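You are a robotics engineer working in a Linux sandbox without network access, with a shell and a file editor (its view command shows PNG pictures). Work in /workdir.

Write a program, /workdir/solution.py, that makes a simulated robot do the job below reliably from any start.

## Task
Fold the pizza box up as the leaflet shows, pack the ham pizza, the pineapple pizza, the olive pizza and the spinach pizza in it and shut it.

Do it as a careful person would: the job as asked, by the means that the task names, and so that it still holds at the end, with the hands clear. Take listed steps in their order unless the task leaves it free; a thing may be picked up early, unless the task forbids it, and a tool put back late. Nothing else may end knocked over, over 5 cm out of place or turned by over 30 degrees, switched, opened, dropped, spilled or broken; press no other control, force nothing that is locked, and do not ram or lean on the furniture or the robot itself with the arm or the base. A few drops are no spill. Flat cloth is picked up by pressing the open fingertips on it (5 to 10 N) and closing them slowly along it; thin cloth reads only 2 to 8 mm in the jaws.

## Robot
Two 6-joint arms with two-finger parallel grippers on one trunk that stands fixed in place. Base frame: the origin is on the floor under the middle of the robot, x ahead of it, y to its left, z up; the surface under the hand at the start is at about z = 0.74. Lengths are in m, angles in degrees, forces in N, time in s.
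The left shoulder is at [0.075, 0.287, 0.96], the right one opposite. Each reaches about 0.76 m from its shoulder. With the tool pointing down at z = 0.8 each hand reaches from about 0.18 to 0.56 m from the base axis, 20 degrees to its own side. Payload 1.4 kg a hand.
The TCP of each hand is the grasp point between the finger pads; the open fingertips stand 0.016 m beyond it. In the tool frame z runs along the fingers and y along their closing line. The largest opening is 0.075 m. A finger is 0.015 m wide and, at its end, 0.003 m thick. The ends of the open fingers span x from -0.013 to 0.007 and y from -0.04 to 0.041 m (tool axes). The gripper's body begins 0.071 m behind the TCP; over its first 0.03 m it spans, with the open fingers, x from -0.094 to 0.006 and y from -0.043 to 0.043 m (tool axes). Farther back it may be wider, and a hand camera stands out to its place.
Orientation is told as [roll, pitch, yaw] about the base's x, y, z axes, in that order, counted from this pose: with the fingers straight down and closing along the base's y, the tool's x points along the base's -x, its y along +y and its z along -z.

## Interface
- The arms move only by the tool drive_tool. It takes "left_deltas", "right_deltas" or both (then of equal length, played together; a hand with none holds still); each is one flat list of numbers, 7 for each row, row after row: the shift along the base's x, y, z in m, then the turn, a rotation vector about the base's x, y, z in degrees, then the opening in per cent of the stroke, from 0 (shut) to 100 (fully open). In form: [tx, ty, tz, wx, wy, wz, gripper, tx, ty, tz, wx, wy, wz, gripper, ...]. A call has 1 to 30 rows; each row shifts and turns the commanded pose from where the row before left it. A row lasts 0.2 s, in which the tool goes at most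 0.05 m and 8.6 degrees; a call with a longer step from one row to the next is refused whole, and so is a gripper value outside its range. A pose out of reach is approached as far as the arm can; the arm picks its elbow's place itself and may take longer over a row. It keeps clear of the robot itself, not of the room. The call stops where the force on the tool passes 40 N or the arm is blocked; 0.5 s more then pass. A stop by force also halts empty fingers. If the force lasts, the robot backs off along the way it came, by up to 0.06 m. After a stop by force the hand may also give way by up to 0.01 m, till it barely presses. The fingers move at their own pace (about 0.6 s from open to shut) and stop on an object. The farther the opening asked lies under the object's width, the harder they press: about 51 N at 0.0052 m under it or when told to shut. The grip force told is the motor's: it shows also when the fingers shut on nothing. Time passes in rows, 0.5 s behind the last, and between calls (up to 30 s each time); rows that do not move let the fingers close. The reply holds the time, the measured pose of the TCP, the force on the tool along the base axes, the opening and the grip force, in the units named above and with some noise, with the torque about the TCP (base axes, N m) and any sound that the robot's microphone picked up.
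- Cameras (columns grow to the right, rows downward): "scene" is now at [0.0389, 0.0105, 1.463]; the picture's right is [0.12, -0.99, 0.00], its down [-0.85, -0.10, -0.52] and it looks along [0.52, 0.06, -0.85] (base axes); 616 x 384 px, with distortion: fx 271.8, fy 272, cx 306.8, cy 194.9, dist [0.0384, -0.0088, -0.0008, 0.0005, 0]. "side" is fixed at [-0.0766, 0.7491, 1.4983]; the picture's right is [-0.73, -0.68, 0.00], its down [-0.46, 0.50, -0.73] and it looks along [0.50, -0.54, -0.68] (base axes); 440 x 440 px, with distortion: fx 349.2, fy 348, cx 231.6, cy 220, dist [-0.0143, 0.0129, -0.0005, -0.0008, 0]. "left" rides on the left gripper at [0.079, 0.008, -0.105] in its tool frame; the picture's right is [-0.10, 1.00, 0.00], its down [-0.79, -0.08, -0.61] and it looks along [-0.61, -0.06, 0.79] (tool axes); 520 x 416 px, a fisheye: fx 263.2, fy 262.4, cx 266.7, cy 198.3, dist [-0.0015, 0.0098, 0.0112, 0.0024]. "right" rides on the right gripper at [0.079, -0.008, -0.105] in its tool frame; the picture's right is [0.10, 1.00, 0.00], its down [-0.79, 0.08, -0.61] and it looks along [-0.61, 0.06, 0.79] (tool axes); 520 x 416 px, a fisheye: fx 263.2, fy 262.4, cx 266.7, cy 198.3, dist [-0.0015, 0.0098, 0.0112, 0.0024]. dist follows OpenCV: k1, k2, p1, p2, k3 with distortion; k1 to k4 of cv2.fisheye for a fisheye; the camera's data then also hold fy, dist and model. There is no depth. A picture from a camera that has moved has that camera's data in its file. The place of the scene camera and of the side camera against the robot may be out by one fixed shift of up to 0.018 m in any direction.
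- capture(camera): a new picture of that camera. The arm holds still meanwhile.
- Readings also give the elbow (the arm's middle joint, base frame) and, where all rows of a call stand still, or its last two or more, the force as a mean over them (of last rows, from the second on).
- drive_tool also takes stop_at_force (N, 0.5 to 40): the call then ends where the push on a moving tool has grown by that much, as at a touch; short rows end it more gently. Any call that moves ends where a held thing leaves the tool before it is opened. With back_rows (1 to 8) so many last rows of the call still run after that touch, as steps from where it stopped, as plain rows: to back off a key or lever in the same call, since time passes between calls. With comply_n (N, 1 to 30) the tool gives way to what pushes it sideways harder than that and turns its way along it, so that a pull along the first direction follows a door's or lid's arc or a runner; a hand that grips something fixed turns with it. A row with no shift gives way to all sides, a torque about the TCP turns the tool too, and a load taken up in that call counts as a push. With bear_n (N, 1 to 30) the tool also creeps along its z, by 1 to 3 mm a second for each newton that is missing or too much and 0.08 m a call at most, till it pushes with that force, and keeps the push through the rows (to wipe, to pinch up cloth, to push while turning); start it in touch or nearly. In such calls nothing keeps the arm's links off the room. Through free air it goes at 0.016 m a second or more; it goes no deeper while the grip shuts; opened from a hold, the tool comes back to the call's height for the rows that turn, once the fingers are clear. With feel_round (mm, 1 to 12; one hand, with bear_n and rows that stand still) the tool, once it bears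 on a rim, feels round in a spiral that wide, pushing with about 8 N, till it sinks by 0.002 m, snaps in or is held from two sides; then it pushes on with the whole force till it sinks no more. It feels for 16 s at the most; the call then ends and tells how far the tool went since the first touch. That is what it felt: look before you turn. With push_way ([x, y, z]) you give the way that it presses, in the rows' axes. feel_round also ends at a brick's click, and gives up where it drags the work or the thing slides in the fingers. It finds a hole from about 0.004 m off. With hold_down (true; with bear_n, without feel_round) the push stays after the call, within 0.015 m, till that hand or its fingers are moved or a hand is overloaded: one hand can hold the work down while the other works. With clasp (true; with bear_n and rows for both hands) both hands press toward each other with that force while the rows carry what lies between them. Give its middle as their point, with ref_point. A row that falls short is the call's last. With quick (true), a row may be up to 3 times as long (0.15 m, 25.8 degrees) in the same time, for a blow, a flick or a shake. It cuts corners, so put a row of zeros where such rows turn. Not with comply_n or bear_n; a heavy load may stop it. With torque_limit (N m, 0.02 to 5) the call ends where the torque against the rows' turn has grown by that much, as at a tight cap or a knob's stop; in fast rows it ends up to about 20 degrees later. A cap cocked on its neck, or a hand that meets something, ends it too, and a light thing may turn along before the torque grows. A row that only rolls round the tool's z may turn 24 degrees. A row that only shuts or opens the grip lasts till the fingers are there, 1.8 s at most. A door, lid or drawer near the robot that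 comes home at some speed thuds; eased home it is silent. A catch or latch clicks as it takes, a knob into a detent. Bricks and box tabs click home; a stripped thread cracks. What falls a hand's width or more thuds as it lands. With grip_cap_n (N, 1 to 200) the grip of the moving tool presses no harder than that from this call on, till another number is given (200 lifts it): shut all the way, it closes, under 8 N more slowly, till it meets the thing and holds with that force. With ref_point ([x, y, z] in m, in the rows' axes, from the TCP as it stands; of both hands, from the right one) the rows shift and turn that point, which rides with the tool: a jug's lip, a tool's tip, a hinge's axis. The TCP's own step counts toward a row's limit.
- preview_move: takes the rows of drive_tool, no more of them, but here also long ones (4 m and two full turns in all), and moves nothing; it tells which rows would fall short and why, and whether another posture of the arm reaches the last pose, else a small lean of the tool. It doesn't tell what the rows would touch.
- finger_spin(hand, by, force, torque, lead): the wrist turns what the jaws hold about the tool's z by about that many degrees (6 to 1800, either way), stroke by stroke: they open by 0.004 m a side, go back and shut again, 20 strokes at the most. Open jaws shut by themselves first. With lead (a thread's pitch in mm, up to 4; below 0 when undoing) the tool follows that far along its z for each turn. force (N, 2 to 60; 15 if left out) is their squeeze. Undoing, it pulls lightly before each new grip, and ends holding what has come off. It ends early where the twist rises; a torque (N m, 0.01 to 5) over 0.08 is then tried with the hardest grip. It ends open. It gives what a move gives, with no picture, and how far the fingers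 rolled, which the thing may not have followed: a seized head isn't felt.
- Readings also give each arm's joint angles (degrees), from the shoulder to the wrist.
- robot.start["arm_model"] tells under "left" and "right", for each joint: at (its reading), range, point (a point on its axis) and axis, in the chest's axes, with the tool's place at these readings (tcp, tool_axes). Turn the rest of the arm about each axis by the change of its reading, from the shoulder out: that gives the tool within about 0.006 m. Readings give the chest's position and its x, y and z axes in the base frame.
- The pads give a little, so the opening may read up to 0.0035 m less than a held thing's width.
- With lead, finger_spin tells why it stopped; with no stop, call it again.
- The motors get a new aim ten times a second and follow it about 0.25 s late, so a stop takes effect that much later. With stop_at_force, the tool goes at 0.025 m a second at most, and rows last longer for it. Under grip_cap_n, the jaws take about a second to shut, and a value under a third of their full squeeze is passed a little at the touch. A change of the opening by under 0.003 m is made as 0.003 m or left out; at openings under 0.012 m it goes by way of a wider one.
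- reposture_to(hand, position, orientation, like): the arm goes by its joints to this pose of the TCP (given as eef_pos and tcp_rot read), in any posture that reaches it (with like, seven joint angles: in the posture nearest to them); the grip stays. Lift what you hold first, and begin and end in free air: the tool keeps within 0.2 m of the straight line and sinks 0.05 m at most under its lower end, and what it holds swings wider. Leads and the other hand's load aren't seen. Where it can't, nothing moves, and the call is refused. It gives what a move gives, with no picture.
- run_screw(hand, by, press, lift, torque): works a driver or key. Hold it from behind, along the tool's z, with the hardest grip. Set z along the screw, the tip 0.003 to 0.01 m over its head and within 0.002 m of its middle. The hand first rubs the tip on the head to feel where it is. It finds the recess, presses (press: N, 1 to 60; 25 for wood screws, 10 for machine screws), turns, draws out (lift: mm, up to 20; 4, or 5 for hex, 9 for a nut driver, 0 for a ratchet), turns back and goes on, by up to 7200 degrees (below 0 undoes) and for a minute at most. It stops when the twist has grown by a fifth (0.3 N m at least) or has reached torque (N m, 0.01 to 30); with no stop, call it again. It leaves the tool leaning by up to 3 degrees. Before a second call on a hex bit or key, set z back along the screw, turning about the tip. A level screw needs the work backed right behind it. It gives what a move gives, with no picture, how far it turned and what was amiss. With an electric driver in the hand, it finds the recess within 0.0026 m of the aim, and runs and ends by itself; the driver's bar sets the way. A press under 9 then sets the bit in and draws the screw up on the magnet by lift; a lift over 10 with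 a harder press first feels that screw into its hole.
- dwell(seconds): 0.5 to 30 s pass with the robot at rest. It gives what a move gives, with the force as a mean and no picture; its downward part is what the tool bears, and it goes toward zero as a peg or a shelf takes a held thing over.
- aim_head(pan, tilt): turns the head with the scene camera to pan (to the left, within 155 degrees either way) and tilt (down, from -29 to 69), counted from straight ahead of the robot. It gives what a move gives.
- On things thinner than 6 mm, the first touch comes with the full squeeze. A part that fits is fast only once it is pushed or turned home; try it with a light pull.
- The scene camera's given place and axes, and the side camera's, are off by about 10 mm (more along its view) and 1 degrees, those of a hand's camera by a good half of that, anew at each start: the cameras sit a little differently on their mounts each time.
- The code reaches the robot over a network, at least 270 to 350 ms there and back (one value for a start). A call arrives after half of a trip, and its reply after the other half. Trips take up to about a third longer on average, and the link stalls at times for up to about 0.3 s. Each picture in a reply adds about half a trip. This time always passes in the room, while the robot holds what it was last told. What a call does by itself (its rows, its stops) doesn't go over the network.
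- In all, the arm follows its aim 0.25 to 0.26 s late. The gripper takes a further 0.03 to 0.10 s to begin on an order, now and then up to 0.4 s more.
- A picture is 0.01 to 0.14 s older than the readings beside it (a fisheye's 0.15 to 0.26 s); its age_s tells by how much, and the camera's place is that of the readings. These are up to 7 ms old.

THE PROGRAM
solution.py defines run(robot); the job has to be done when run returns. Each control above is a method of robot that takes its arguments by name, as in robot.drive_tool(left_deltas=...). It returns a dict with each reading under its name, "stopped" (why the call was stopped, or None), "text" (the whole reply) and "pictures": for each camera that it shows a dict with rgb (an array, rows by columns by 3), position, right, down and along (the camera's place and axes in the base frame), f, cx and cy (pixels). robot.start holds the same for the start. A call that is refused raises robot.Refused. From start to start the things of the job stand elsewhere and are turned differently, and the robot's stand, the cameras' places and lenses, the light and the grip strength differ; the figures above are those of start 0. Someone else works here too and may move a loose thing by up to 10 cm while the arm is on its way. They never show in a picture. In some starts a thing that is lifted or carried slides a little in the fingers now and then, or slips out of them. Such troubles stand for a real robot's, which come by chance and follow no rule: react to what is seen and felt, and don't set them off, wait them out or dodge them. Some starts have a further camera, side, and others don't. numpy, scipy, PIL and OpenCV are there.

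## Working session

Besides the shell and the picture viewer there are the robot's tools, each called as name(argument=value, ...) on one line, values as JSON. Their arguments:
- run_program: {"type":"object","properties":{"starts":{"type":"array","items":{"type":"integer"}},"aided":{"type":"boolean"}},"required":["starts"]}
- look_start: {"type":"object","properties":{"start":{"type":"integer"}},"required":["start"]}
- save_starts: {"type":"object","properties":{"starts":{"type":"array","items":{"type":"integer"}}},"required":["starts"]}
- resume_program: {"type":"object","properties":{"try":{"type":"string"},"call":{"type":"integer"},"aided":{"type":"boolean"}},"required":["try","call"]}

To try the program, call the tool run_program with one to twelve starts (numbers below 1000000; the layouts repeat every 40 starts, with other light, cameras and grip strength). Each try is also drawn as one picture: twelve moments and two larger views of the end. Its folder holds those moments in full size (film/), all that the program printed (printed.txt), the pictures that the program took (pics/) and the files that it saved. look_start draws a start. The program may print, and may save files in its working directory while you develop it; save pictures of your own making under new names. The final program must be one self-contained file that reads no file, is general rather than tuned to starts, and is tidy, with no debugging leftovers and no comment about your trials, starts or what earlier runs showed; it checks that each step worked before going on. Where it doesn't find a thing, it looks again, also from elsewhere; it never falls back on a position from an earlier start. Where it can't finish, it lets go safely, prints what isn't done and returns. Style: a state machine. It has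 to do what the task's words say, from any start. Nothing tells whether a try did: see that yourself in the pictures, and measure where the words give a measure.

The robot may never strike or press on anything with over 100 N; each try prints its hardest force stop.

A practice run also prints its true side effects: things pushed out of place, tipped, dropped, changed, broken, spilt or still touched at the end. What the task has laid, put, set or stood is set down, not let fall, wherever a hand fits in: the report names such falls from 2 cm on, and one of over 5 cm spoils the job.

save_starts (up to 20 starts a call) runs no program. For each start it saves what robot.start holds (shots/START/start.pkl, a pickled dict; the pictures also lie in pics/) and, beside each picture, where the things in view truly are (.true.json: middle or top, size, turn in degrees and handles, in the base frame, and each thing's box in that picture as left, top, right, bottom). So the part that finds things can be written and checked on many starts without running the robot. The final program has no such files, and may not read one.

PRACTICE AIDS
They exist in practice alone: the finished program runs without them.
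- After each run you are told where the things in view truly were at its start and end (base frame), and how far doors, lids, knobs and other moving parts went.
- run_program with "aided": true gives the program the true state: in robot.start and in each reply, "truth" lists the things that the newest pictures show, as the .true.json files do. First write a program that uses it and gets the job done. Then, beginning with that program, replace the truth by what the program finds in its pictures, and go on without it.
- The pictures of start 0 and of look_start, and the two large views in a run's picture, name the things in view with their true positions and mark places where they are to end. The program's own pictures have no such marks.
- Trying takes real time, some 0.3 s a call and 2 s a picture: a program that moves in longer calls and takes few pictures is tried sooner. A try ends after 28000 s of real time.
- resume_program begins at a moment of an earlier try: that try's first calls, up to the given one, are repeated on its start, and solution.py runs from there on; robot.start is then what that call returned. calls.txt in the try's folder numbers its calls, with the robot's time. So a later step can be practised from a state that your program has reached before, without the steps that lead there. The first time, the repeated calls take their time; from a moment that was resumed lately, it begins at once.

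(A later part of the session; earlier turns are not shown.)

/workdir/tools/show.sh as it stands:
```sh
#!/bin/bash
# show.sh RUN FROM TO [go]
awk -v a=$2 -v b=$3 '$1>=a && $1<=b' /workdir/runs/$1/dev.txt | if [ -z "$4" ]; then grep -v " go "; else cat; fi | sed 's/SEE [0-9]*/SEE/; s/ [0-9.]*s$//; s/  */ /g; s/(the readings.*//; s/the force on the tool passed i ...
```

```bash
cd /workdir && cat fin/g_worker.py
```

```text
# ---------------------------------------------------------------- acting, looking and planning

ENOUGH, PLENTY, BRINK = 8.0, 20.0, 178.0
PLACINGS = np.array(list(product(range(200, 461, 20), range(0, 321, 20), range(-30, 41, 10))), float)
CAMERA_VIEWS = {
    'left': [((40, 30, 150), ACROSS @ pitch(8)), ((20, 0, 115), yaw(-45)), ((0, 0, 115), lean((0, -1), 30)), ((90, 0, 120), pitch(-10)),
             ((0, -20, 120), yaw(75) @ pitch(-5)), ((0, 0, 115), lean((0, 1), 30)), ((90, 0, 115), pitch(-25) @ ACROSS),
             ((-20, 0, 120), ACROSS @ pitch(-12)), ((0, -50, 130), pitch(-10))],
    'right': [((0, -70, 150), yaw(90) @ pitch(-5)), ((0, -50, 115), yaw(55) @ pitch(-15)), ((10, -50, 115), lean((0, -1), 25) @ pitch(-5)),
              ((-30, -60, 120), lean((0, -1), 25) @ yaw(125)), ((40, -80, 130), yaw(35) @ pitch(-24)), ((30, -30, 120), yaw(80) @ pitch(-25))]}


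class Setback(Exception):
    """A step has failed; the hands are to be freed before it is tried again."""


def table_frames(placings):
    return np.c_[placings[:, :2], np.full(len(placings), TABLE)], Rotation.from_rotvec(np.outer(placings[:, 2], UP), degrees=True).as_matrix()


class Worker:
    """The robot with what it knows of the table."""

    def __init__(self, robot):
        self.robot, self.belief = robot, Belief()
        self.arms = {name: Arm(name, robot.start, self.belief) for name in HANDS}
        self.left, self.right = self.arms.values()
        self.things, self.rigid, self.clicks = {}, {}, 0

    def other(self, arm):
        return self.right if arm is self.left else self.left

    def send(self, arm, rows, cap):
        """One call of drive_tool; gives what stopped it, and how far it fell short."""
        reply = self.robot.drive_tool(**{arm.name + '_deltas': rows.ravel().tolist()}, grip_cap_n=float(cap))
        for each in self.arms.values():
            each.read(reply)
        self.clicks += sum(line.count('click') for line in reply['text'].splitlines() if line.startswith('heard'))
        return reply['stopped'], [1000 * float(short) for short in re.findall(r'short by ([\d.]+) m', reply['text'])]

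    def drive(self, arm, aims, cap):
        """A stop slackens both arms, falling short only one; the move goes on if no harm was done."""
        rows, owners = arm.rows(aims)
        for first in range(0, len(rows), 30):
            stop, short = self.send(arm, rows[first:first + 30], cap)
            for each in self.arms.values() if stop else [arm] * bool(short):
                each.sent = each.measured
            if stop and ('held thing' not in stop or cap == PIZZA_GRIP):
                raise Setback(stop)
            if max(short, default=0) > 8:
                raise Setback(f'the {arm.name} hand falls short')
            if stop:
                self.hold_on(self.other(arm))
                row = min(first + int(re.search(r'row (\d+)', stop)[1]), len(rows))
                return self.drive(arm, aims[owners[row - 1]:], cap)
            if short and len(rows) > first + 30:
                return self.drive(arm, aims[owners[first + 30]:], cap)

    def do(self, arm, poses, frame=None):
        """Go straight from pose to pose."""
        frame = frame or self.belief.frame()
        for cap, group in groupby(poses, lambda pose: pose.cap):
            self.drive(arm, [aim for pose in group for aim in arm.toward(pose.within(frame))], cap)

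    def bear(self, arm, pose):
        """A move against the work; where it is stopped, it is made again with less force."""
        for share in (1, 0.8, 0.6):
            try:
                return self.do(arm, [pose.but(push=share * pose.push)])
            except Setback:
                arm.want, arm.trim = arm.want.but(push=np.zeros(3)), np.zeros(6)
                self.hold_on(self.other(arm))
        raise Setback(f'the {arm.name} hand meets something hard')

    def hold_on(self, arm):
        if arm.want.push.any():
            self.drive(arm, [arm.last_aim], arm.want.cap)

    def lag(self, arm):
        """How far a hand is from where it should be, in the box frame."""
        return (arm.place() - arm.want.place) @ self.belief.frame()[1]

    def travel(self, arm, pose, frame=None):
        """Go through the air to a pose."""
        helper = self.other(arm)
        body = block(helper.chain.forward(helper.joints)[:2], (-94, -45, -215), (104, 45, -60))
        solids = [*self.things.values(), body, block(ON_TABLE, (-999, -999, -999), (999, 999, 0)), *self.box_solids() * bool(self.things)]
        self.drive(arm, arm.route(pose.within(frame or self.belief.frame()), solids), pose.cap)

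    def perform(self, arm, poses, frame=None):
        """Travel to the first pose, take out the arm's lag at the second, and go on through the others."""
        self.travel(arm, poses[0], frame)
        self.do(arm, [poses[1].but(hold=max(poses[1].hold, 0.4))], frame)
        arm.correct()
        self.do(arm, poses[2:], frame)

    def let_go(self, arm):
        """Stop pushing and draw the hand back along its fingers."""
        self.do(arm, [arm.want.free(0), arm.want.free(95 * arm.want.turn[:, 2])], IN_ROOM)

    def park(self, arm):
        rest = Pose(vec(240, 460 * arm.side, 240), gap=OPEN)
        if np.linalg.norm(arm.place() - rest.within(ON_TABLE).place) > 50:
            self.travel(arm, rest.but(hold=0.2), ON_TABLE)
            arm.realign()

    def picture(self, arm=None, view=None, frame=None):
        """A picture from a hand at rest or from the head, with its camera put where it is believed to be."""
        name = arm.name if arm else 'scene'
        if view:
            self.travel(arm, view.but(hold=0.2), frame)
        if arm:
            self.drive(arm, [arm.last_aim], arm.want.cap)
        picture = Picture(name, self.robot.capture(camera=name)['pictures'][name], arm)
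        self.belief.place(picture)
        if arm:
            picture.shade_fingers(picture.project(picture.tips))
        return picture

    def study(self, pictures, sought=None, moved=4):
        """Fit the box to pictures, trying some angles for the sought panels; tells whether the pictures bear a fit out."""
        fits = []
        self.belief.loosen(FOLDS, [1.5 if abs(self.belief[panel]) > 8 and panel not in self.rigid else 0.3 for panel in NAMES[1:]])
        for doubt in (moved, 22):
            wider = deepcopy(self.belief)
            wider.loosen(BOX, (doubt, doubt, doubt / 3))
            fits.append(wider.interpret(pictures, sought or {}))
            if fits[0].sureness() > (0.9 if moved else 0.7):
                break
        fit = max(fits, key=Fit.merit)
        if fit.sureness() < 0.7:
            return None
        self.belief.state, self.belief.spread = fit.state, fit.spread
        return fit

    def look(self, arm, views, panel=None, angles=ANY_ANGLE, moved=4):
        """Find the box anew and measure a panel's angle, from other places if the first don't show it."""
        for shift, angles in ((0, angles), (vec(20, -15 * arm.side, 35), ANY_ANGLE)):
            pictures = [self.picture(arm, view.moved(shift)) for view in views]
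            if self.study(pictures, panel and {panel: angles}, moved):
                for picture in pictures:
                    self.belief.place(picture)
                return pictures
        raise Setback(f'the {panel or "box"} is not where it should be')

    def calibrate(self, arm):
        """Learn the arm's offsets and its camera's mount from views of the box."""
        views = [Pose(vec(*place), turn, OPEN) for place, turn in CAMERA_VIEWS[arm.name]]
        rooms = [min(self.room({arm.name: [view]})[0], 25) for view in views]
        pictures = [self.picture(arm, views[k]) for k in sorted(np.argsort(np.negative(rooms), kind='stable')[:len(views) * 2 // 3])]
        self.belief.sight_fingertips(pictures)
        if sum(self.study([picture], moved=0) is None for picture in pictures) > 1:
            raise Setback(f'the {arm.name} camera does not show the box')

    def box_solids(self, panels=NAMES):
        turns, shifts, _, _ = BLANK.pose(np.zeros(3), np.eye(3), self.belief.state[FOLDS])
        shapes = [BLANK.outlines[k] @ turns[k].T + shifts[k] for k in map(NAMES.index, panels)]
        return [block(self.belief.frame(), corners.min(0) - 99 * UP, corners.max(0)) for corners in shapes]

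    def room(self, needs, placings=None, solids=()):
        """The room that the arms have for their poses, with the box where it is or at other placings."""
        frames = table_frames(self.belief.state[None, BOX] if placings is None else placings)
        rooms = [self.arms[hand].room_for(poses, frames, [*self.things.values(), *solids]) for hand, poses in needs.items()]
        return np.min([*rooms, frames[0][:, 0] - BRINK], 0)

    def box_room(self, placings):
        turns, shifts, _, _ = BLANK.pose(np.zeros(3), np.eye(3), self.belief.state[FOLDS])
        points = turned(turns[BLANK.panel], BLANK.points[:, 3]) + shifts[BLANK.panel]
        origins, axes = table_frames(placings)
        return clearance(origins[:, None] + points @ np.swapaxes(axes, 1, 2), self.things.values())

    def best_placing(self, ways, later):
        """Where to take the box for the most room now and at the next steps: the room, the placing and the grip for it."""
        here = self.belief.state[BOX]
        free = np.min([self.box_room(here + share * (PLACINGS - here)) + slack for share, slack in ((0.25, 14), (0.5, 10), (0.75, 5), (1, 0))], 0)
        chosen = free >= min(np.percentile(free, 98), 0)
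        placings, free = PLACINGS[chosen], free[chosen]
        grips, lid = handles(self.belief), self.box_solids(('lid', 'left wing', 'flap')) * bool(self.belief['back wall'] > 10)
        holds = [np.minimum(self.room({'left': [grip]}, placings), self.room({'left': [grip]}, solids=lid)) + 6 for grip in grips]
        now, *then = (np.max([self.room(way.needs(), placings) for way in step], 0) for step in (ways, *later))
        room = np.min([now, free + 6, np.max(holds, 0)], 0)
        scores = np.minimum(room, PLENTY) + 2 * np.minimum(room - ENOUGH, 0) - np.abs(placings - here) @ (0.01, 0.01, 0.06)
        k = np.argmax(scores + sum(0.6 * np.clip(each, 0, 14) for each in then))
        return room[k], placings[k], grips[np.argmax(np.minimum(holds, 35)[:, k])]

    def arrange(self, ways, later=()):
        """The way to do a step that leaves the arms room; the box is moved first where none does."""
        room = max(self.room(way.needs())[0] for way in ways)
        if room < ENOUGH and self.belief['left side'] > 60:
            better, placing, grip = self.best_placing(ways, later)
            if better > room + 4:
                self.carry(placing, grip)
        return max(ways, key=lambda way: min(self.room(way.needs())[0], PLENTY))

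    def carry(self, placing, grip):
        """Slide the box to another place."""
        view = grip.free(vec(0, -30, 85), gap=OPEN)
        self.park(self.right)
        self.look(self.left, [view])
        self.perform(self.left, [grip.free(55 * UP, gap=40), grip.free(0, gap=40), grip])
        self.do(self.left, [grip.but(hold=0.4), grip.free(0, gap=26), grip.free(65 * UP, gap=26)], table_frame(*placing))
        self.belief.reset(BOX, placing, 0)
        self.look(self.left, [view], moved=10)
```

```bash
cd /workdir && tools/show.sh 077_start51 793 862 go | cut -c1-150; grep -n "PIZZA" fin/*.py | head -20
```

```text
793 SEE left back wall sh 0.95 0.97 a=34/5 err [-9.8 2.3 0.6] bw-5 lid+6 lw+12
793 == BACK_WALL 1993s [335 76 18] bw=39 lw=92
794 CHECKPOINT PACK
794 ARRANGE Slot 0 room 43
795 go L[28 392 241] e[-1 -3 1] F[-5 -1 -2] w74/0 | 
796 go R[-48 -246 163] e[-3 2 -2] F[-1 0 -3] w75/0 | 
799 go R[-63 -191 98] e[-1 -2 1] F[-6 -1 1] w75/0 | 
800 do R[-68 -191 54] e[-5 -2 -3] F[1 1 -4] w75/0 | 
803 do R[-58 -185 18] e[3 1 1] F[0 0 -3] w75/0 | 
804 do R[-58 -185 18] e[4 1 1] F[1 1 -2] w75/0 | 
805 do R[-50 -184 92] e[11 2 5] F[0 1 3] w42/5 | 
806 go R[26 44 89] e[-1 2 -1] F[8 6 0] w42/5 | 
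808 SEE right sh 0.75 err [-10. 2.9 1.1] lw+13
809 go R[26 45 91] e[-1 2 1] F[8 6 0] w42/6 | 
810 do R[22 42 51] e[-5 0 -4] F[0 -1 -2] w42/6 | 
811 do R[31 44 14] e[4 2 6] F[0 -1 -3] w42/5 | 
812 do R[37 47 116] e[10 5 6] F[0 0 2] w62/0 | 
813 go R[27 43 109] e[0 0 -1] F[-6 -4 0] w75/0 | 
815 SEE right sh 0.91 err [-12.4 5.9 1.1] lw+3
816 CHECKPOINT PACK
816 ARRANGE Slot 1 room 43
817 go R[-44 -247 164] e[0 0 -1] F[-6 0 0] w75/0 | 
820 go R[19 -214 95] e[-4 -1 -2] F[0 1 -3] w75/0 | 
821 do R[19 -214 54] e[-4 0 -3] F[0 1 -3] w75/0 | 
824 do R[26 -210 19] e[2 -1 2] F[-1 2 -3] w75/0 | 
825 do R[27 -209 19] e[2 0 2] F[0 1 -3] w75/0 | 
826 !! stopped in row 8 (right hand): the held thing left the tool; the commanded pose is now the
826 PRINT Setback in packing the pizzas: stopped in row 8 (right hand): the held thing left the tool; the commanded pose
826 SETBACK ls=90 rs=89 lfe=90 rfe=90 lbe=93 rbe=90 fw=89 wt=88 iw=91 bw=39 lw=92 rw=90 flap=77
827 do R[17 -214 115] e[8 2 3] F[1 -1 3] w61/0 | 
828 go R[-258 -480 240] e[-2 0 0] F[0 -1 4] w75/0 | 
831 SEE scene sh 0.88 err [-12.7 5. 0.4] 
832 CHECKPOINT PACK
832 ARRANGE Slot 1 room 43
833 go R[-41 -241 164] e[-1 3 -1] F[7 1 2] w75/0 | 
836 go R[20 -215 95] e[-3 -3 -2] F[-1 1 -3] w75/0 | 
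837 do R[19 -215 54] e[-4 -2 -3] F[-1 0 -2] w75/0 | 
840 do R[25 -209 19] e[1 0 2] F[0 1 -4] w75/0 | 
841 do R[25 -208 19] e[2 1 2] F[-1 1 -2] w75/0 | 
842 !! stopped in row 9 (right hand): the held thing left the tool; the commanded pose is now the
842 PRINT Setback in packing the pizzas: stopped in row 9 (right hand): the held thing left the tool; the commanded pose
842 SETBACK ls=90 rs=89 lfe=90 rfe=90 lbe=93 rbe=90 fw=89 wt=88 iw=91 bw=39 lw=92 rw=90 flap=77
843 do R[16 -212 117] e[9 1 4] F[0 -1 3] w61/0 | 
844 go R[-258 -480 241] e[-2 0 1] F[0 -1 4] w75/0 | 
847 SEE scene sh 0.89 err [-12.9 5.2 0.3] 
848 CHECKPOINT PACK
848 ARRANGE Slot 1 room 43
849 go R[-42 -242 162] e[-1 2 -3] F[6 0 1] w75/0 | 
852 go R[21 -212 95] e[-3 0 -2] F[0 1 -3] w75/0 | 
853 do R[22 -212 55] e[-2 0 -2] F[-1 1 -3] w75/0 | 
856 do R[24 -208 19] e[0 0 2] F[0 0 -3] w75/0 | 
857 do R[24 -208 19] e[1 0 2] F[0 1 -4] w75/0 | 
858 !! stopped in row 8 (right hand): the held thing left the tool; the commanded pose is now the
858 PRINT Setback in packing the pizzas: stopped in row 8 (right hand): the held thing left the tool; the commanded pose
858 SETBACK ls=90 rs=89 lfe=90 rfe=90 lbe=93 rbe=90 fw=89 wt=88 iw=91 bw=39 lw=92 rw=90 flap=77
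859 do R[15 -212 114] e[9 2 1] F[0 -1 3] w62/0 | 
860 go R[-257 -481 241] e[-1 0 1] F[0 -1 4] w74/0 | 
861 CHECKPOINT PACK
fin/d_scene.py:6:PIZZA_RADIUS, PIZZA_TOP, SAUCE_RADIUS, SAUCE_TOP = 26.0, 18.0, 20.5, 13.0
fin/d_scene.py:94:        cv2.circle(scores, np.int32((place - low) / green.cell)[::-1], int(1.6 * PIZZA_RADIUS / green.cell), -1, -1)
fin/e_motion.py:5:FULL_GRIP, PIZZA_GRIP, PIZZA_OPENING = 200, 4.5, 41.5
fin/e_motion.py:69:    return normals, normals @ foot + np.where(normals[:, 2], PIZZA_TOP, PIZZA_RADIUS)
fin/f_moves.py:333:    return Pose(foot + 7 * UP, yaw(twist) @ pitch(slant), 2 * PIZZA_RADIUS - 8, spot=PADS, grip=PIZZA_OPENING, cap=PIZZA_GRIP)
fin/g_worker.py:50:            if stop and ('held thing' not in stop or cap == PIZZA_GRIP):
fin/h_job.py:98:            self.things['pizzas'] = block(self.board, (-74, -74, -99), (74, 74, BOARD_TOP + PIZZA_TOP))
fin/h_job.py:383:        return arm.want.cap == PIZZA_GRIP and arm.width + arm.squeeze > PIZZA_OPENING + 2.2 and arm.width < 58
```

```bash
cd /workdir && cat fin/e_motion.py
```

```text
# ---------------------------------------------------------------- poses and the room for them

FULL_GRIP, PIZZA_GRIP, PIZZA_OPENING = 200, 4.5, 41.5
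MOST_TWIST, MOST_SLUMP = 21.0, 8.0  # an arm whose tool or shoulder stays much farther off its command counts as blocked
TIP, PADS, PALM_EDGE = (-1, 16), (-1, 12), (-90, -71)
IN_ROOM, ON_TABLE = (np.zeros(3), np.eye(3)), table_frame(0, 0, 0)

# Slices through the hand and its camera: z, least and greatest x, half width, share of the opening added to it.
SLICES = [(16, -6, 5, 3, 0.5), (-2, -20, 6, 8, 0.5), (-20, -36, 6, 16, 0.5), (-38, -50, 6, 22, 0.5), (-55, -66, 6, 27, 0.5),
          (-72, -94, 6, 27, 0.5), (-72, -94, 6, 43, 0), (-101, -94, 6, 45, 0), (-135, -76, -12, 30, 0),
          (-175, -76, -12, 30, 0), (-215, -76, -12, 30, 0), (-96, 68, 104, 20, 0), (-125, 60, 104, 20, 0)]
HAND = np.array([(x, side * half, z) for z, *ends, half, _ in SLICES for x in ends for side in (-1, 1)], float)
JAWS = np.array([(0, side * share, 0) for *_, share in SLICES for _ in range(2) for side in (-1, 1)])


@dataclass
class Pose:
    """Where a spot of the hand is to be, how the tool is turned from straight down, and what it does there."""
    place: np.ndarray
    turn: np.ndarray = field(default_factory=lambda: np.eye(3))
    gap: float = 0.0
    finger: float = 0.0  # the spot lies on the finger at -1 or 1, or between them
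    push: np.ndarray = field(default_factory=lambda: np.zeros(3))
    spot: tuple = TIP
    speed: float = 150.0
    grip: float = None  # the opening that the jaws are told, where the gap is what they should meet
    cap: float = FULL_GRIP
    hold: float = 0.0  # seconds

    @property
    def tool(self):
        return self.turn @ DOWN

    @property
    def point(self):
        return vec(self.spot[0], self.finger * self.gap / 2, self.spot[1])

    @property
    def opening(self):
        return self.gap if self.grip is None else self.grip

    def but(self, **changes):
        return replace(self, **changes)

    def moved(self, shift, **changes):
        return self.but(place=self.place + shift, **changes)

    def free(self, shift, **changes):
        """The same pose, shifted, with nothing pressed or held."""
        return self.moved(shift, **{'push': np.zeros(3), 'speed': 150.0, 'grip': None, 'cap': FULL_GRIP, 'hold': 0.0, **changes})

    def within(self, frame):
        origin, axes = frame
        return self.but(place=origin + axes @ self.place, turn=axes @ self.turn, push=axes @ self.push)


def block(frame, low, high):
    """A solid, as the normals and offsets of its faces."""
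    origin, axes = frame
    normals = np.r_[axes.T, -axes.T]
    return normals, np.r_[high, np.negative(low)] + normals @ origin


def disc(foot):
    """A pizza as a solid."""
    normals = np.array([(cos(bearing), sin(bearing), 0) for bearing in range(0, 360, 30)] + [UP])
    return normals, normals @ foot + np.where(normals[:, 2], PIZZA_TOP, PIZZA_RADIUS)


def clearance(points, solids):
    """How far the nearest of some points is from the nearest solid."""
    return np.min([(points @ normals.T - offsets).max(-1).min(-1) for normals, offsets in solids], 0)


STAND = [block(ON_TABLE, (-999, -999, -999), (160, 999, 108)), *(block(ON_TABLE, (-999, y - 90, 0), (155, y + 90, 310)) for y in (-287, 287))]


class Arm:
    """Turns wanted poses into rows, allowing for the joints' offsets, friction and give."""

    def __init__(self, name, start, belief):
        self.name, self.belief, self.side = name, belief, 1 if name == 'left' else -1
        self.chain = Chain(start['arm_model'][name], np.array(start['chest position']))
        self.limits = self.chain.limits + [(1, 1, 21, 1, 1, 1), (-1,) * 6]
        self.read(start)
        self.sent = self.measured
        self.relax()

    def read(self, reply):
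        tool = Rotation.from_euler('xyz', reply[self.name + '_tcp_rot'], degrees=True).as_matrix() @ DOWN
        self.measured = 1000 * np.array(reply[self.name + '_eef_pos']), tool
        self.read_joints = self.chain.inverse(*self.measured, np.array(reply[self.name + '_joint angles'])[JOINTS])[0]
        self.width, self.squeeze = 1000 * reply[self.name + '_width'], reply[self.name + '_grasp_force']
        self.moment = 1000 * np.array(reply[self.name + '_moment'])

    def relax(self):
        """Take the pose that the arm is in as the wanted one."""
        self.wanted, (self.lead, self.trim, self.given) = self.read_joints, np.zeros((3, 6))
        place, tool, _ = self.chain.forward(self.joints, Pose(UP).point)
        self.want, self.last_aim = Pose(place, tool @ DOWN, self.width), (*self.sent, self.width)

    @property
    def offset(self):
        return self.belief.state[OFFSET[self.name]]

    @property
    def joints(self):
        return self.read_joints + self.offset

    def place(self, **changes):
        """Where the wanted pose's spot is."""
        return self.chain.forward(self.joints, self.want.but(gap=self.width, **changes).point)[0]

    def solve(self, places, tools, points, guess=None):
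        """The joint readings for poses, within the joints' ranges, and by how much they miss."""
        joints, miss = self.chain.inverse(places, tools, guess if guess is None else guess + self.offset, points, self.limits + self.offset)
        return joints - self.offset, miss

    def give(self, readings, points, pushes):
        """How much farther the joints have to be sent to exert a force, and what share of the most that is."""
        rates = self.chain.forward(readings + self.offset, points)[2]
        give = turned(np.swapaxes(rates[..., :3, :], -1, -2), pushes) / STIFFNESS
        strain = np.maximum(np.linalg.norm(turned(rates[..., 3:, :], give), axis=-1) / MOST_TWIST, np.abs(give[..., 1]) / MOST_SLUMP)
        return give / np.maximum(strain, 1)[..., None], strain

    def room(self, readings, gaps, solids, give=0):
        """The least of the hand's distances from the solids and the stand, and of the joints' from their stops."""
        hand = HAND + np.asarray(gaps)[..., None, None] * JAWS
        (place, tool, _), (aim, aim_tool, _) = self.chain.forward(readings + self.offset), self.chain.forward(readings + give)
        stops = np.min([bound for joints in (readings, readings + give) for bound in (joints - self.limits[0], self.limits[1] - joints)], (0, -1))
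        return np.min([clearance(place[..., None, :] + hand @ np.swapaxes(tool, -1, -2), solids),
                       clearance(aim[..., None, :] + hand @ np.swapaxes(aim_tool, -1, -2), STAND),
                       3 * stops, 140 - np.linalg.norm(aim - self.chain.forward(readings)[0], axis=-1)], 0)

    def room_for(self, poses, frames, solids):
        """The room that the tightest of some poses leaves, in each of many frames."""
        origins, axes = (part[:, None] for part in frames)
        places, tools, points, pushes, gaps = (np.array([getattr(pose, name) for pose in poses]) for name in ('place', 'tool', 'point', 'push', 'gap'))
        readings, miss = self.solve(origins + turned(axes, places), axes @ tools, points)
        give, strain = self.give(readings, points, turned(axes, pushes))
        return (np.minimum(self.room(readings, gaps, solids, give), 44 - 32 * strain) - miss).min(1)

    def aim(self, readings, gap, give=0):
        """Each joint is led by its friction the way that it moves or, at rest, the way that it presses."""
        readings = readings + self.trim
        self.lead = np.clip(self.lead + (readings - self.wanted) / 0.15 + give - self.given, -1, 1)
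        self.wanted, self.given = readings, give
        self.last_aim = *self.chain.forward(np.clip(readings + SAG + FRICTION * self.lead + give, *self.limits))[:2], gap
        return self.last_aim

    def toward(self, goal):
        """Aims, one for each row, that take the wanted pose straight to a goal; a grip comes first, in a row that waits for it."""
        old, self.want = self.want, goal
        aims = [] if goal.grip in (None, old.grip) else [(*self.last_aim[:2], goal.grip)]
        if old.cap < FULL_GRIP <= goal.cap:
            old = old.but(gap=self.width)
        twist = turn_of(goal.turn @ old.turn.T)
        count = 1 + int(max(np.linalg.norm(goal.place - old.place) / (0.2 * goal.speed), np.linalg.norm(twist) / (4 if goal.push.any() else 7),
                            np.linalg.norm(goal.push - old.push) / 5, abs(goal.gap - old.gap) / 20))
        for share in np.arange(1, count + 1) / count:
            place, point, push, gap = ((1 - share) * getattr(old, name) + share * getattr(goal, name) for name in ('place', 'point', 'push', 'gap'))
            readings = self.solve(place, rotation(share * twist) @ old.tool, point, self.wanted)[0]
            aims.append(self.aim(readings, goal.but(gap=gap).opening, self.give(readings, point, push)[0]))
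        return aims + aims[-1:] * round(goal.hold / 0.2)

    def route(self, goal, solids):
        """Aims that take the hand over or round the solids to a goal, by the joints."""
        home, best = vec(300, 170 * self.side), None
        heights, pulls = np.array([(height, pull) for height in (0, 110, 150, 200, 250) for pull in (0, 0.6)]).T
        stations = [np.tile(self.wanted, (len(heights), 1))]
        for pose, share in ((self.want, 0), (self.want, 1), (goal, 1), (goal, 0)):
            places = np.c_[pose.place[:2] + share * pulls[:, None] * (home - pose.place[:2]), np.maximum(pose.place[2], TABLE + heights)]
            stations.append(self.solve(places, np.tile(pose.tool, (len(places), 1, 1)), pose.point)[0])
        stations.append(np.tile(self.solve(goal.place, goal.tool, goal.point)[0], (len(heights), 1)))
        for way in np.swapaxes(stations, 0, 1):
            places, _, _ = self.chain.forward(way)
            times = np.maximum(np.linalg.norm(np.diff(places, axis=0), axis=1) / (0.28 * goal.speed), np.abs(np.diff(way, axis=0)).max(1) / 7)
            path = np.concatenate([np.linspace(a, b, int(time + 1.9))[1:] for a, b, time in zip(way, way[1:], times)] + [way[-1:]])
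            cost = len(path) + np.sum(np.maximum(30 - self.room(path, np.full(len(path), goal.gap), solids), 0) ** 2) / 40
            if best is None or cost < best[0]:
                best = cost, path
        self.want, self.trim = goal, np.zeros(6)
        aims = [self.aim(readings, goal.opening) for readings in best[1]]
        return aims + aims[-1:] * round(goal.hold / 0.2)

    def correct(self, limit=1.5):
        """Send the joints on by what they lag behind, up to some degrees in all."""
        wanted = self.solve(self.want.place, self.want.tool, self.want.point, self.wanted)[0]
        self.trim = np.clip(self.trim + wanted - self.read_joints, -limit, limit)

    def realign(self):
        """In free air the arm follows its commands, so a wide gap means that count of them has been lost."""
        expected = self.chain.forward(self.read_joints + SAG + FRICTION * self.lead)[:2]
        if np.linalg.norm(expected[0] - self.sent[0]) > 14:
            self.sent = expected

    def rows(self, aims):
        """Rows for drive_tool, and the aim that each of them serves."""
        rows, owners = [], []
        for k, (place, tool, gap) in enumerate(aims):
            shift, twist = place - self.sent[0], turn_of(tool @ self.sent[1].T)
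            count = 1 + int(max(np.linalg.norm(shift) / 49, np.linalg.norm(twist) / 8.5))
            rows += [[*shift / count / 1000, *twist / count, np.clip(100 * gap / OPEN, 0, 100)]] * count
            owners += [k] * count
            self.sent = place, tool
        return np.array(rows), owners
```

```bash
cd /workdir && sed -n '826,828p;805,806p' runs/077_start51/calls.txt | cut -c1-900; ls runs/077_start51 runs/077_start51/film; cat src/dev3.py | head -90
```

```text
805 2021.9 s drive_tool
806 2025.1 s drive_tool
826 2060.1 s drive_tool
827 2062.6 s drive_tool
828 2066.1 s drive_tool
runs/077_start51:
calls.txt
ck.pkl
dev.txt
film
film.png
joints.pkl
looks.pkl
pics
printed.txt
solution.py

runs/077_start51/film:
00_0s.png
01_49s.png
02_111s.png
03_200s.png
04_317s.png
05_500s.png
06_822s.png
07_1025s.png
08_1271s.png
09_1564s.png
10_1926s.png
11_2128s.png


# ================================================================ DEV ONLY
import pickle, glob, time, traceback
np.set_printoptions(precision=1, suppress=True, linewidth=200)
TN = {'left lid wing': 'left wing', 'right lid wing': 'right wing', 'lid flap': 'flap'}
AB = {n: {'lid': 'lid', 'flap': 'flap'}.get(n, ''.join(w[0] for w in n.split())) for n in NAMES}
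fi = lambda v: ' '.join('%d' % round(x) for x in v)

class Tap:
    def __init__(s, robot, job): s.r, s.job, s.n, s.start, s.Refused = robot, job, 0, robot.start, robot.Refused
    def __getattr__(s, name):
        def call(**k):
            s.n += 1; r = getattr(s.r, name)(**k); s.job.see(r); return r
        return call

class Dev(Job):
    def __init__(s, robot):
        s.joints = []; s.T, s.shown, s.f, s.cks, s.looks, s.clock = {}, None, open('dev.txt', 'w'), [], [], 0
        tap = Tap(robot, s); ck = None
        if 'arm_model' not in robot.start or robot.start['clock'] > 0:
            st = robot.start; key = np.r_[st['clock'] * 20, st['left_joint angles'], st['right_joint angles']]
            all_ = [c for f in sorted(glob.glob('/workdir/runs/*/ck.pkl')) for c in pickle.load(open(f, 'rb'))]
            ck = min(all_, key=lambda c: np.abs(c['key'] - key).sum()); print('resume', ck['state'], ck['n'], np.abs(ck['key'] - key).sum().round(1))
            tap.start = {**ck['start'], **{k: v for k, v in st.items() if k != 'arm_model'}}; tap.n = ck['n']
        super().__init__(tap)
        s.start = {k: v for k, v in tap.start.items() if k != 'pictures'}
        if ck:
            s.belief.state, s.belief.spread = ck['belief']; s.T = ck['T']; s.state = State[ck['state']]
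            s.__dict__.update(ck['job'])
            for h, a in s.arms.items():
                a.__dict__.update(ck['arms'][h]); a.want = Pose(**a.want)
        s.see(robot.start)
    def see(s, r):
        for t in r.get('truth', []) or []:
            n = t['name'].replace('pizza box ', ''); s.T[TN.get(n, n)] = t
        if 'left_eef_pos' in r: s.last = r; s.clock = r['clock']
    def truth(s):
        t = s.T.get('pizza box')
        if not t: return s.belief.state[:17].copy()
        return np.r_[1000 * np.array(t['centre'][:2]), (t['yaw'] + 270) % 360 - 180, [s.T[n]['now'] if n in s.T else 0 for n in NAMES[1:]]]
    def log(s, *a): s.f.write(' '.join(map(str, (s.robot.n, *a))) + '\n'); s.f.flush()
    def angtxt(s, v, old=None): return ' '.join('%s=%d' % (AB[n], round(a)) for k, (n, a) in enumerate(zip(NAMES[1:], v[3:])) if abs(a - (0 if old is None else old[3 + k])) > 1.6)
    def send(s, arm, rows, cap):
        n = s.clicks; stop, short = super().send(arm, rows, cap)
        s.extra = (stop[:90] if stop else '') + ' CLICK' * (s.clicks - n) + (' '.join(l[-110:] for l in s.last['text'].splitlines() if 'short by' in l))
        if s.extra: s.log('!!', s.extra)
        return stop, short
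    def stroke(s, flap, angle, misses):
        s.log('STROKE', flap.panel, round(angle), '%ds' % s.clock); return super().stroke(flap, angle, misses)
    def show(s, tag, arm):
        tr = s.truth(); o, A = table_frame(*tr[:3]); r = s.last; h = arm.name
        if s.shown is None: s.shown = np.zeros(17)
        ch = s.angtxt(tr, s.shown); box = fi(tr[:3]) if np.abs(tr[:3] - s.shown[:3]).max() > 1.5 else ''
        m = np.abs(tr - s.shown) > 1.6; m[:3] = bool(box); s.shown[m] = tr[m]
        s.log(tag, '%s[%s] e[%s] F[%s] w%.0f/%.0f |' % (h[0].upper(), fi((arm.place() - o) @ A), fi((arm.place() - arm.want.place) @ A), fi(-np.array(r[h + '_wrist_force']) @ A), arm.width, r[h + '_grasp_force']), box, ch)
    def do(s, arm, poses, frame=None):
        frame = frame or s.belief.frame()
        for _, g in groupby(poses, lambda p: p.cap):
            g = list(g); cut = [k + 1 for k, p in enumerate(g[:-1]) if p.hold >= SPLIT]
            for a, b in zip([0] + cut, cut + [len(g)]):
                super().do(arm, g[a:b], frame); s.show('do', arm)
    def travel(s, arm, pose, frame=None):
        super().travel(arm, pose, frame); s.show('go', arm)
    def picture(s, arm=None, view=None, frame=None):
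        p = super().picture(arm, view, frame); p.n = s.robot.n; p.truth = s.truth(); return p
    def study(s, pictures, sought=None, moved=4):
        picture = pictures[-1]; panel = next(iter(sought or [None])); angles = sought[panel] if panel else ()
        s.looks.append(dict(pics=[dict(n=p.n, cam=p.name, joints=p.joints) for p in pictures], n=picture.n, belief=(s.belief.state.copy(), s.belief.spread.copy()), panel=panel, angles=list(angles), sought={k: list(v) for k, v in (sought or {}).items()}, rigid=s.rigid, moved=moved, truth=picture.truth))
        t = time.process_time(); fit = super().study(pictures, sought, moved); t = time.process_time() - t
        e = s.belief.state[:17] - picture.truth
        s.log('SEE', picture.n, picture.name, panel or '', 'FAIL' if not fit else 'sh %.2f' % fit.share() + (' %.2f a=%s' % (fit.share(panel), '/'.join('%d' % s.belief[p] for p in sought)) if panel else ''), 'err', e[:3], ' '.join('%s%+d' % (AB[n], round(x)) for n, x in zip(NAMES[1:], e[3:]) if abs(x) > 3), '%.1fs' % t)
        return fit
    def level(s, flap, roll):
        r = super().level(flap, roll); s.log('LEVEL %.1f %.2f' % (r, 0.5 - s.left.moment @ s.belief.frame()[1] @ np.cross(UP, flap.out) / (flap.force * s.left.width))); return r
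    def drive(s, arm, aims, cap):
        super().drive(arm, aims, cap)
        s.joints.append(dict(n=s.robot.n, h=arm.name, wanted=arm.wanted.copy(), trim=arm.trim.copy(), lead=arm.lead.copy(), read=arm.read_joints.copy(), sent=arm.chain.inverse(*arm.sent, arm.wanted)[0], push=arm.want.push.copy(), z=arm.want.place[2] - TABLE, rows=len(aims)))
    def calibrate(s, arm):
        super().calibrate(arm); s.log('offset', arm.name, arm.offset, s.belief.state[MOUNT[arm.name]])
    def checkpoint(s):
        s.robot.dwell(seconds=0.5); r = s.last
        s.cks.append(dict(key=np.r_[r['clock'] * 20, r['left_joint angles'], r['right_joint angles']], n=s.robot.n, state=s.state.name, start=s.start, T=dict(s.T),
            belief=(s.belief.state.copy(), s.belief.spread.copy()), job={k: pickle.loads(pickle.dumps(getattr(s, k))) for k in KEEP},
            arms={h: {**{k: np.copy(getattr(a, k)) for k in ('wanted', 'lead', 'trim', 'given')}, 'sent': a.sent, 'last_aim': getattr(a, 'last_aim', None), 'want': dict(a.want.__dict__)} for h, a in s.arms.items()}))
        s.save(); s.log('CHECKPOINT', s.state.name)
    def save(s):
        pickle.dump(s.joints, open('joints.pkl', 'wb')); pickle.dump(s.cks, open('ck.pkl', 'wb')); pickle.dump((s.start, s.looks), open('looks.pkl', 'wb'))
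    def arrange(s, ways, later=()):
        s.checkpoint(); w = super().arrange(ways, later)
```

```bash
cd /workdir && for s in 45 46 47 50 51 52 53 54 55 56; do echo "--- $s"; awk '/== BACK_WALL/{f=1} /== PACK/{f=0} f' runs/077_start$s/dev.txt | grep -E ' do R| !!' | awk '{w=""; for(i=1;i<=NF;i++) if ($i ~ /^w[0-9]/) w=$i; if ($2=="!!") printf "[LOST r%s] ", $6; else if (w !~ /^w7[45]/) printf "%s ", w}'; echo; done; echo; for s in 1 2 3 4 32 33 34 35 36 37 38 39; do echo "--- 076 $s"; awk '/== BACK_WALL/{f=1} /== PACK/{f=0} f' runs/076_start$s/dev.txt | grep -E ' do R| !!' | awk '{w=""; for(i=1;i<=NF;i++) if ($i ~ /^w[0-9]/) w=$i; if ($2=="!!") printf "[LOST r%s] ", $6; else if (w !~ /^w7[45]/) printf "%s ", w}'; echo; done; grep -n "PIZZA_GRIP\|PIZZA_OPEN" tmp/fin076/*.py
```

```text
--- 45
w44/3 [LOST r1] w62/0 w44/3 [LOST r14] w41/6 w41/7 w62/0 w44/3 w44/3 w44/3 w62/0 
--- 46
w42/5 w42/6 w42/6 w62/0 w43/4 w43/4 w43/5 w62/0 w44/3 w44/3 w44/3 w62/0 w44/4 w44/4 w44/3 w62/0 
--- 47
w43/4 w43/4 w43/4 w62/0 w42/4 w42/5 w42/4 w62/0 [LOST r10] w62/0 w43/4 w43/4 w43/5 w62/0 [LOST r8] w62/0 w44/3 w44/3 [LOST r6] w62/0 
--- 50
[LOST r9] w62/0 w44/3 w44/3 w44/3 w62/0 [LOST r8] w61/0 w44/4 w44/4 w44/4 w62/0 w44/4 w44/3 w44/3 w62/0 w42/5 w42/5 w42/5 w62/0 
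--- 51
w42/5 w42/6 w42/5 w62/0 [LOST r8] w61/0 [LOST r9] w61/0 [LOST r8] w62/0 
--- 52
[LOST r10] w62/0 w44/3 w44/3 w44/3 w62/0 w42/6 w42/5 w42/5 w62/0 w42/5 w42/5 w42/5 w62/0 w43/4 w43/5 w43/4 w62/0 
--- 53
[LOST r9] w62/0 w44/4 w44/3 w44/3 w62/0 w44/3 w44/4 w44/4 w62/0 [LOST r8] w61/0 [LOST r8] w61/0 
--- 54
[LOST r11] w62/0 w44/3 w44/3 w44/3 w62/0 [LOST r9] w61/0 w42/6 w42/5 w42/5 w62/0 [LOST r11] w62/0 
--- 55
w43/5 w43/5 w43/5 w62/0 [LOST r9] w61/0 w43/4 w43/4 w43/4 w62/0 w42/5 w42/5 w42/6 w62/0 w42/6 w42/6 w42/6 w62/0 
--- 56
[LOST r7] w61/0 w42/5 w42/5 w42/5 w62/0 w43/4 w43/4 w43/4 w62/0 w43/4 w43/4 w43/4 w62/0 w44/3 w44/3 w44/3 w62/0 

--- 076 1
w42/5 w42/5 w42/6 w62/0 w44/3 w44/3 w44/3 w62/0 w41/6 w41/7 w41/6 w62/0 w42/5 w42/6 w42/6 w62/0 
--- 076 2
w44/3 w44/3 w44/3 w62/0 w44/4 w44/3 w44/3 w62/0 w42/6 w42/6 w42/6 w62/0 w41/7 w41/6 w41/7 w62/0 
--- 076 3
w43/4 w43/4 w43/4 w62/0 w42/5 w42/5 w42/5 w62/0 w43/4 w43/5 w43/5 w62/0 w42/5 w42/5 w42/6 w62/0 
--- 076 4

--- 076 32
w41/7 w41/7 w41/7 w62/0 w42/6 w42/5 w42/5 w62/0 w41/7 w41/8 w41/8 w62/0 w44/3 w44/3 w44/2 w62/0 
--- 076 33
w43/4 w43/4 w43/5 w62/0 w41/6 w41/6 w41/7 w62/0 w43/4 w43/4 w43/4 w62/0 w43/4 w43/5 w43/4 w62/0 
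--- 076 34
w42/5 w42/5 w42/5 w62/0 w43/4 w43/4 w43/4 w62/0 w43/4 w43/4 w43/4 w62/0 w36/14 w36/7 w36/7 w62/0 
--- 076 35

--- 076 36

--- 076 37
w44/3 w44/3 w44/3 w62/0 w44/4 w44/4 w44/3 w62/0 w41/6 w41/6 w41/6 w63/0 w44/3 w44/3 w44/3 w62/0 
--- 076 38

--- 076 39
w45/3 w45/3 w45/3 w62/0 w44/3 w44/3 w44/2 w62/0 w42/5 w42/5 w42/5 w62/0 w41/7 w41/7 w41/7 w62/0 
tmp/fin076/e_motion.py:5:FULL_GRIP, PIZZA_GRIP = 200, 4.5
tmp/fin076/f_moves.py:323:    return Pose(foot + 7 * UP, yaw(twist) @ pitch(slant), 2 * PIZZA_RADIUS - 8, spot=PADS, grip=0, cap=PIZZA_GRIP)
tmp/fin076/g_worker.py:50:            if stop and ('held thing' not in stop or cap == PIZZA_GRIP):
tmp/fin076/h_job.py:364:        return self.right.want.cap == PIZZA_GRIP and 28 < self.right.width < 58
```

```bash
cd /workdir && tools/show.sh 077_start54 774 865 | grep -v CHECK | cut -c1-100 | grep -v "w75/0"; echo; tools/show.sh 077_start47 804 935 | grep -v CHECK | cut -c1-100| grep -v "w75/0"
```

```text
774 SEE left back wall sh 0.97 1.00 a=31/7 err [-2.6 0.3 0.2] bw-8 lid+8 lw+12 flap+16
774 == BACK_WALL 2020s [352 63 20] bw=40 lw=91
775 ARRANGE Slot 0 room 43
786 !! stopped in row 11 (right hand): the held thing left the tool; the commanded pose is now th
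786 PRINT Setback in packing the pizzas: stopped in row 11 (right hand): the held thing left the too
786 SETBACK ls=89 rs=89 lfe=90 rfe=90 lbe=95 rbe=91 fw=89 wt=84 iw=95 bw=40 lw=91 rw=93 flap=95
787 do R[-30 -242 164] e[6 1 5] F[1 0 5] w62/0 | 
791 SEE scene sh 0.90 err [-0.9 5.2 0.3] bw-8 lid+9 lw+6 flap+15
792 ARRANGE Slot 0 room 43
802 do R[-9 -238 88] e[9 -1 1] F[0 1 4] w44/3 | 
805 SEE right sh 0.81 err [-3.1 4.4 0.2] lid+6 lw+4 flap+16
807 do R[34 43 55] e[-1 2 0] F[-1 -1 -2] w44/3 | 
808 do R[34 42 13] e[0 1 5] F[1 -1 -4] w44/3 | 
809 do R[42 45 111] e[7 4 1] F[1 0 3] w62/0 | 
812 SEE right sh 0.90 err [-1.6 5.6 0.2] lid+5 flap+15
813 ARRANGE Slot 0 room 43
823 !! stopped in row 9 (right hand): the held thing left the tool; the commanded pose is now the
823 PRINT Setback in packing the pizzas: stopped in row 9 (right hand): the held thing left the tool
823 SETBACK ls=89 rs=89 lfe=90 rfe=90 lbe=95 rbe=91 fw=89 wt=84 iw=95 bw=40 lw=91 rw=93 flap=95
824 do R[-113 -249 117] e[12 1 6] F[1 -2 2] w61/0 | 
828 SEE scene sh 0.91 err [6.8 5. 0.6] lid+5 lw+3 flap+15
829 ARRANGE Slot 0 room 43
839 do R[-98 -245 91] e[9 -1 4] F[1 2 3] w42/6 | 
842 SEE right sh 0.75 err [-1.6 3. 0. ] lbe+3 lid+5 lw+3 flap+14
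844 do R[-33 36 54] e[0 -3 -1] F[-1 0 -1] w42/5 | 
845 do R[-32 42 11] e[1 2 3] F[-1 1 -4] w42/5 | 
846 do R[-25 46 113] e[7 6 3] F[1 1 3] w62/0 | 
849 SEE right sh 0.86 err [-2.4 3.3 -0.2] lid+4 rw+3 flap+14
850 ARRANGE Slot 0 room 43
860 !! stopped in row 11 (right hand): the held thing left the tool; the commanded pose is now th
860 PRINT Setback in packing the pizzas: stopped in row 11 (right hand): the held thing left the too
860 SETBACK ls=89 rs=89 lfe=90 rfe=90 lbe=95 rbe=91 fw=89 wt=84 iw=95 bw=40 lw=91 rw=93 flap=95
861 do R[-24 -341 154] e[8 0 3] F[0 -3 3] w62/0 | 

804 SEE left back wall sh 0.94 1.00 a=31/8 err [ 4. -3.5 -0.9] wt-5 iw+5 bw-7 lid+9 lw-5
804 == BACK_WALL 2055s [342 150 41] bw=39 lw=91
805 CARRY [340. 140. 40.] [35. 94. 28.]
808 SEE left sh 0.92 err [ 3.5 -3.4 -1.3] wt-5 iw+5
810 do L[34 93 25] e[-4 5 -3] F[0 1 -2] w40/0 | 
811 do L[32 90 29] e[1 1 1] F[3 -5 0] w2/26 | 347 153 40 
812 do L[32 91 30] e[2 0 2] F[-4 4 3] w2/26 | 343 147 41 
813 do L[37 81 101] e[8 -10 8] F[-1 -2 3] w26/0 | 
816 SEE left sh 0.90 err [ 3.7 -4.2 -1. ] wt-5 iw+5
816 ARRANGE Slot 0 room 17
827 do R[-17 -209 88] e[3 0 -1] F[1 -1 3] w43/4 | 
830 SEE right sh 0.84 err [ 1.2 -2.9 -1. ] wt-5 iw+5
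832 do R[30 35 49] e[-6 2 -6] F[-1 0 -3] w43/4 | 
833 do R[35 33 16] e[-1 1 8] F[-1 0 -6] w43/4 | 
834 do R[37 33 90] e[1 1 -20] F[1 1 2] w62/0 | 
837 SEE right sh 0.86 err [ 1.3 -1.9 -0.8] wt-5 iw+5
838 ARRANGE Slot 0 room 43
848 do R[-113 -206 89] e[-1 1 2] F[2 0 4] w42/4 | 
851 SEE right sh 0.80 err [-0.3 -2.8 -0.9] rbe+3 wt-4 iw+5
853 do R[-41 37 46] e[-8 3 -9] F[-1 0 -2] w42/5 | 
854 do R[-30 35 16] e[4 0 8] F[1 -1 -5] w42/4 | 
855 do R[-26 34 112] e[7 0 2] F[1 0 2] w62/0 | 
858 SEE right sh 0.93 err [ 0.2 -3.2 -0.7] rbe+5 wt-4 iw+5
859 ARRANGE Slot 0 room 37
869 !! stopped in row 10 (right hand): the held thing left the tool; the commanded pose is now th
869 PRINT Setback in packing the pizzas: stopped in row 10 (right hand): the held thing left the too
869 SETBACK ls=90 rs=89 lfe=90 rfe=90 lbe=93 rbe=90 fw=89 wt=92 iw=87 bw=38 lw=91 rw=76 flap=77
870 do R[-36 -296 135] e[4 1 -2] F[2 -2 4] w62/0 | 
874 SEE scene sh 0.96 err [ 4.4 -5.6 -0.8] rbe+6 wt-4 iw+5
875 ARRANGE Slot 0 room 37
885 do R[-20 -300 84] e[4 -1 -3] F[1 -1 4] w43/4 | 
888 SEE right sh 0.83 err [ 0.6 -4.1 -1.6] lbe+3 rbe+7 wt-4 iw+6
890 do R[32 -42 56] e[-1 -2 1] F[-2 1 -3] w43/4 | 
891 do R[32 -41 14] e[-1 -1 6] F[-2 1 -5] w43/5 | 
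892 do R[43 -40 109] e[11 0 -1] F[1 0 2] w62/0 | 
895 SEE right sh 0.87 err [ 1.5 -2.4 -1.1] lbe+3 rbe+8 wt-4 iw+6
896 ARRANGE Slot 0 room 39
906 !! stopped in row 8 (right hand): the held thing left the tool; the commanded pose is now the
906 PRINT Setback in packing the pizzas: stopped in row 8 (right hand): the held thing left the tool
906 SETBACK ls=90 rs=89 lfe=90 rfe=90 lbe=93 rbe=90 fw=89 wt=92 iw=87 bw=38 lw=91 rw=76 flap=77
907 do R[-123 -300 118] e[8 -1 3] F[2 -1 3] w62/0 | 
911 SEE scene sh 0.98 err [ 3.9 -4.5 -0.7] lbe+4 rbe+7 wt-4 iw+6
912 ARRANGE Slot 0 room 37
922 do R[-107 -306 88] e[7 -5 1] F[0 -1 4] w44/3 | 
925 SEE right sh 0.83 err [-0.6 -3.7 -1.3] lbe+3 rbe+7 wt-4 iw+6
927 do R[-38 -40 53] e[-2 -3 -2] F[0 1 -2] w44/3 | 
928 !! stopped in row 6 (right hand): the held thing left the tool; the commanded pose is now the
928 PRINT Setback in packing the pizzas: stopped in row 6 (right hand): the held thing left the tool
928 SETBACK ls=90 rs=89 lfe=90 rfe=90 lbe=93 rbe=90 fw=89 wt=92 iw=87 bw=38 lw=91 rw=76 flap=77
929 do R[-44 -46 109] e[5 3 1] F[1 0 3] w62/0 | 
```

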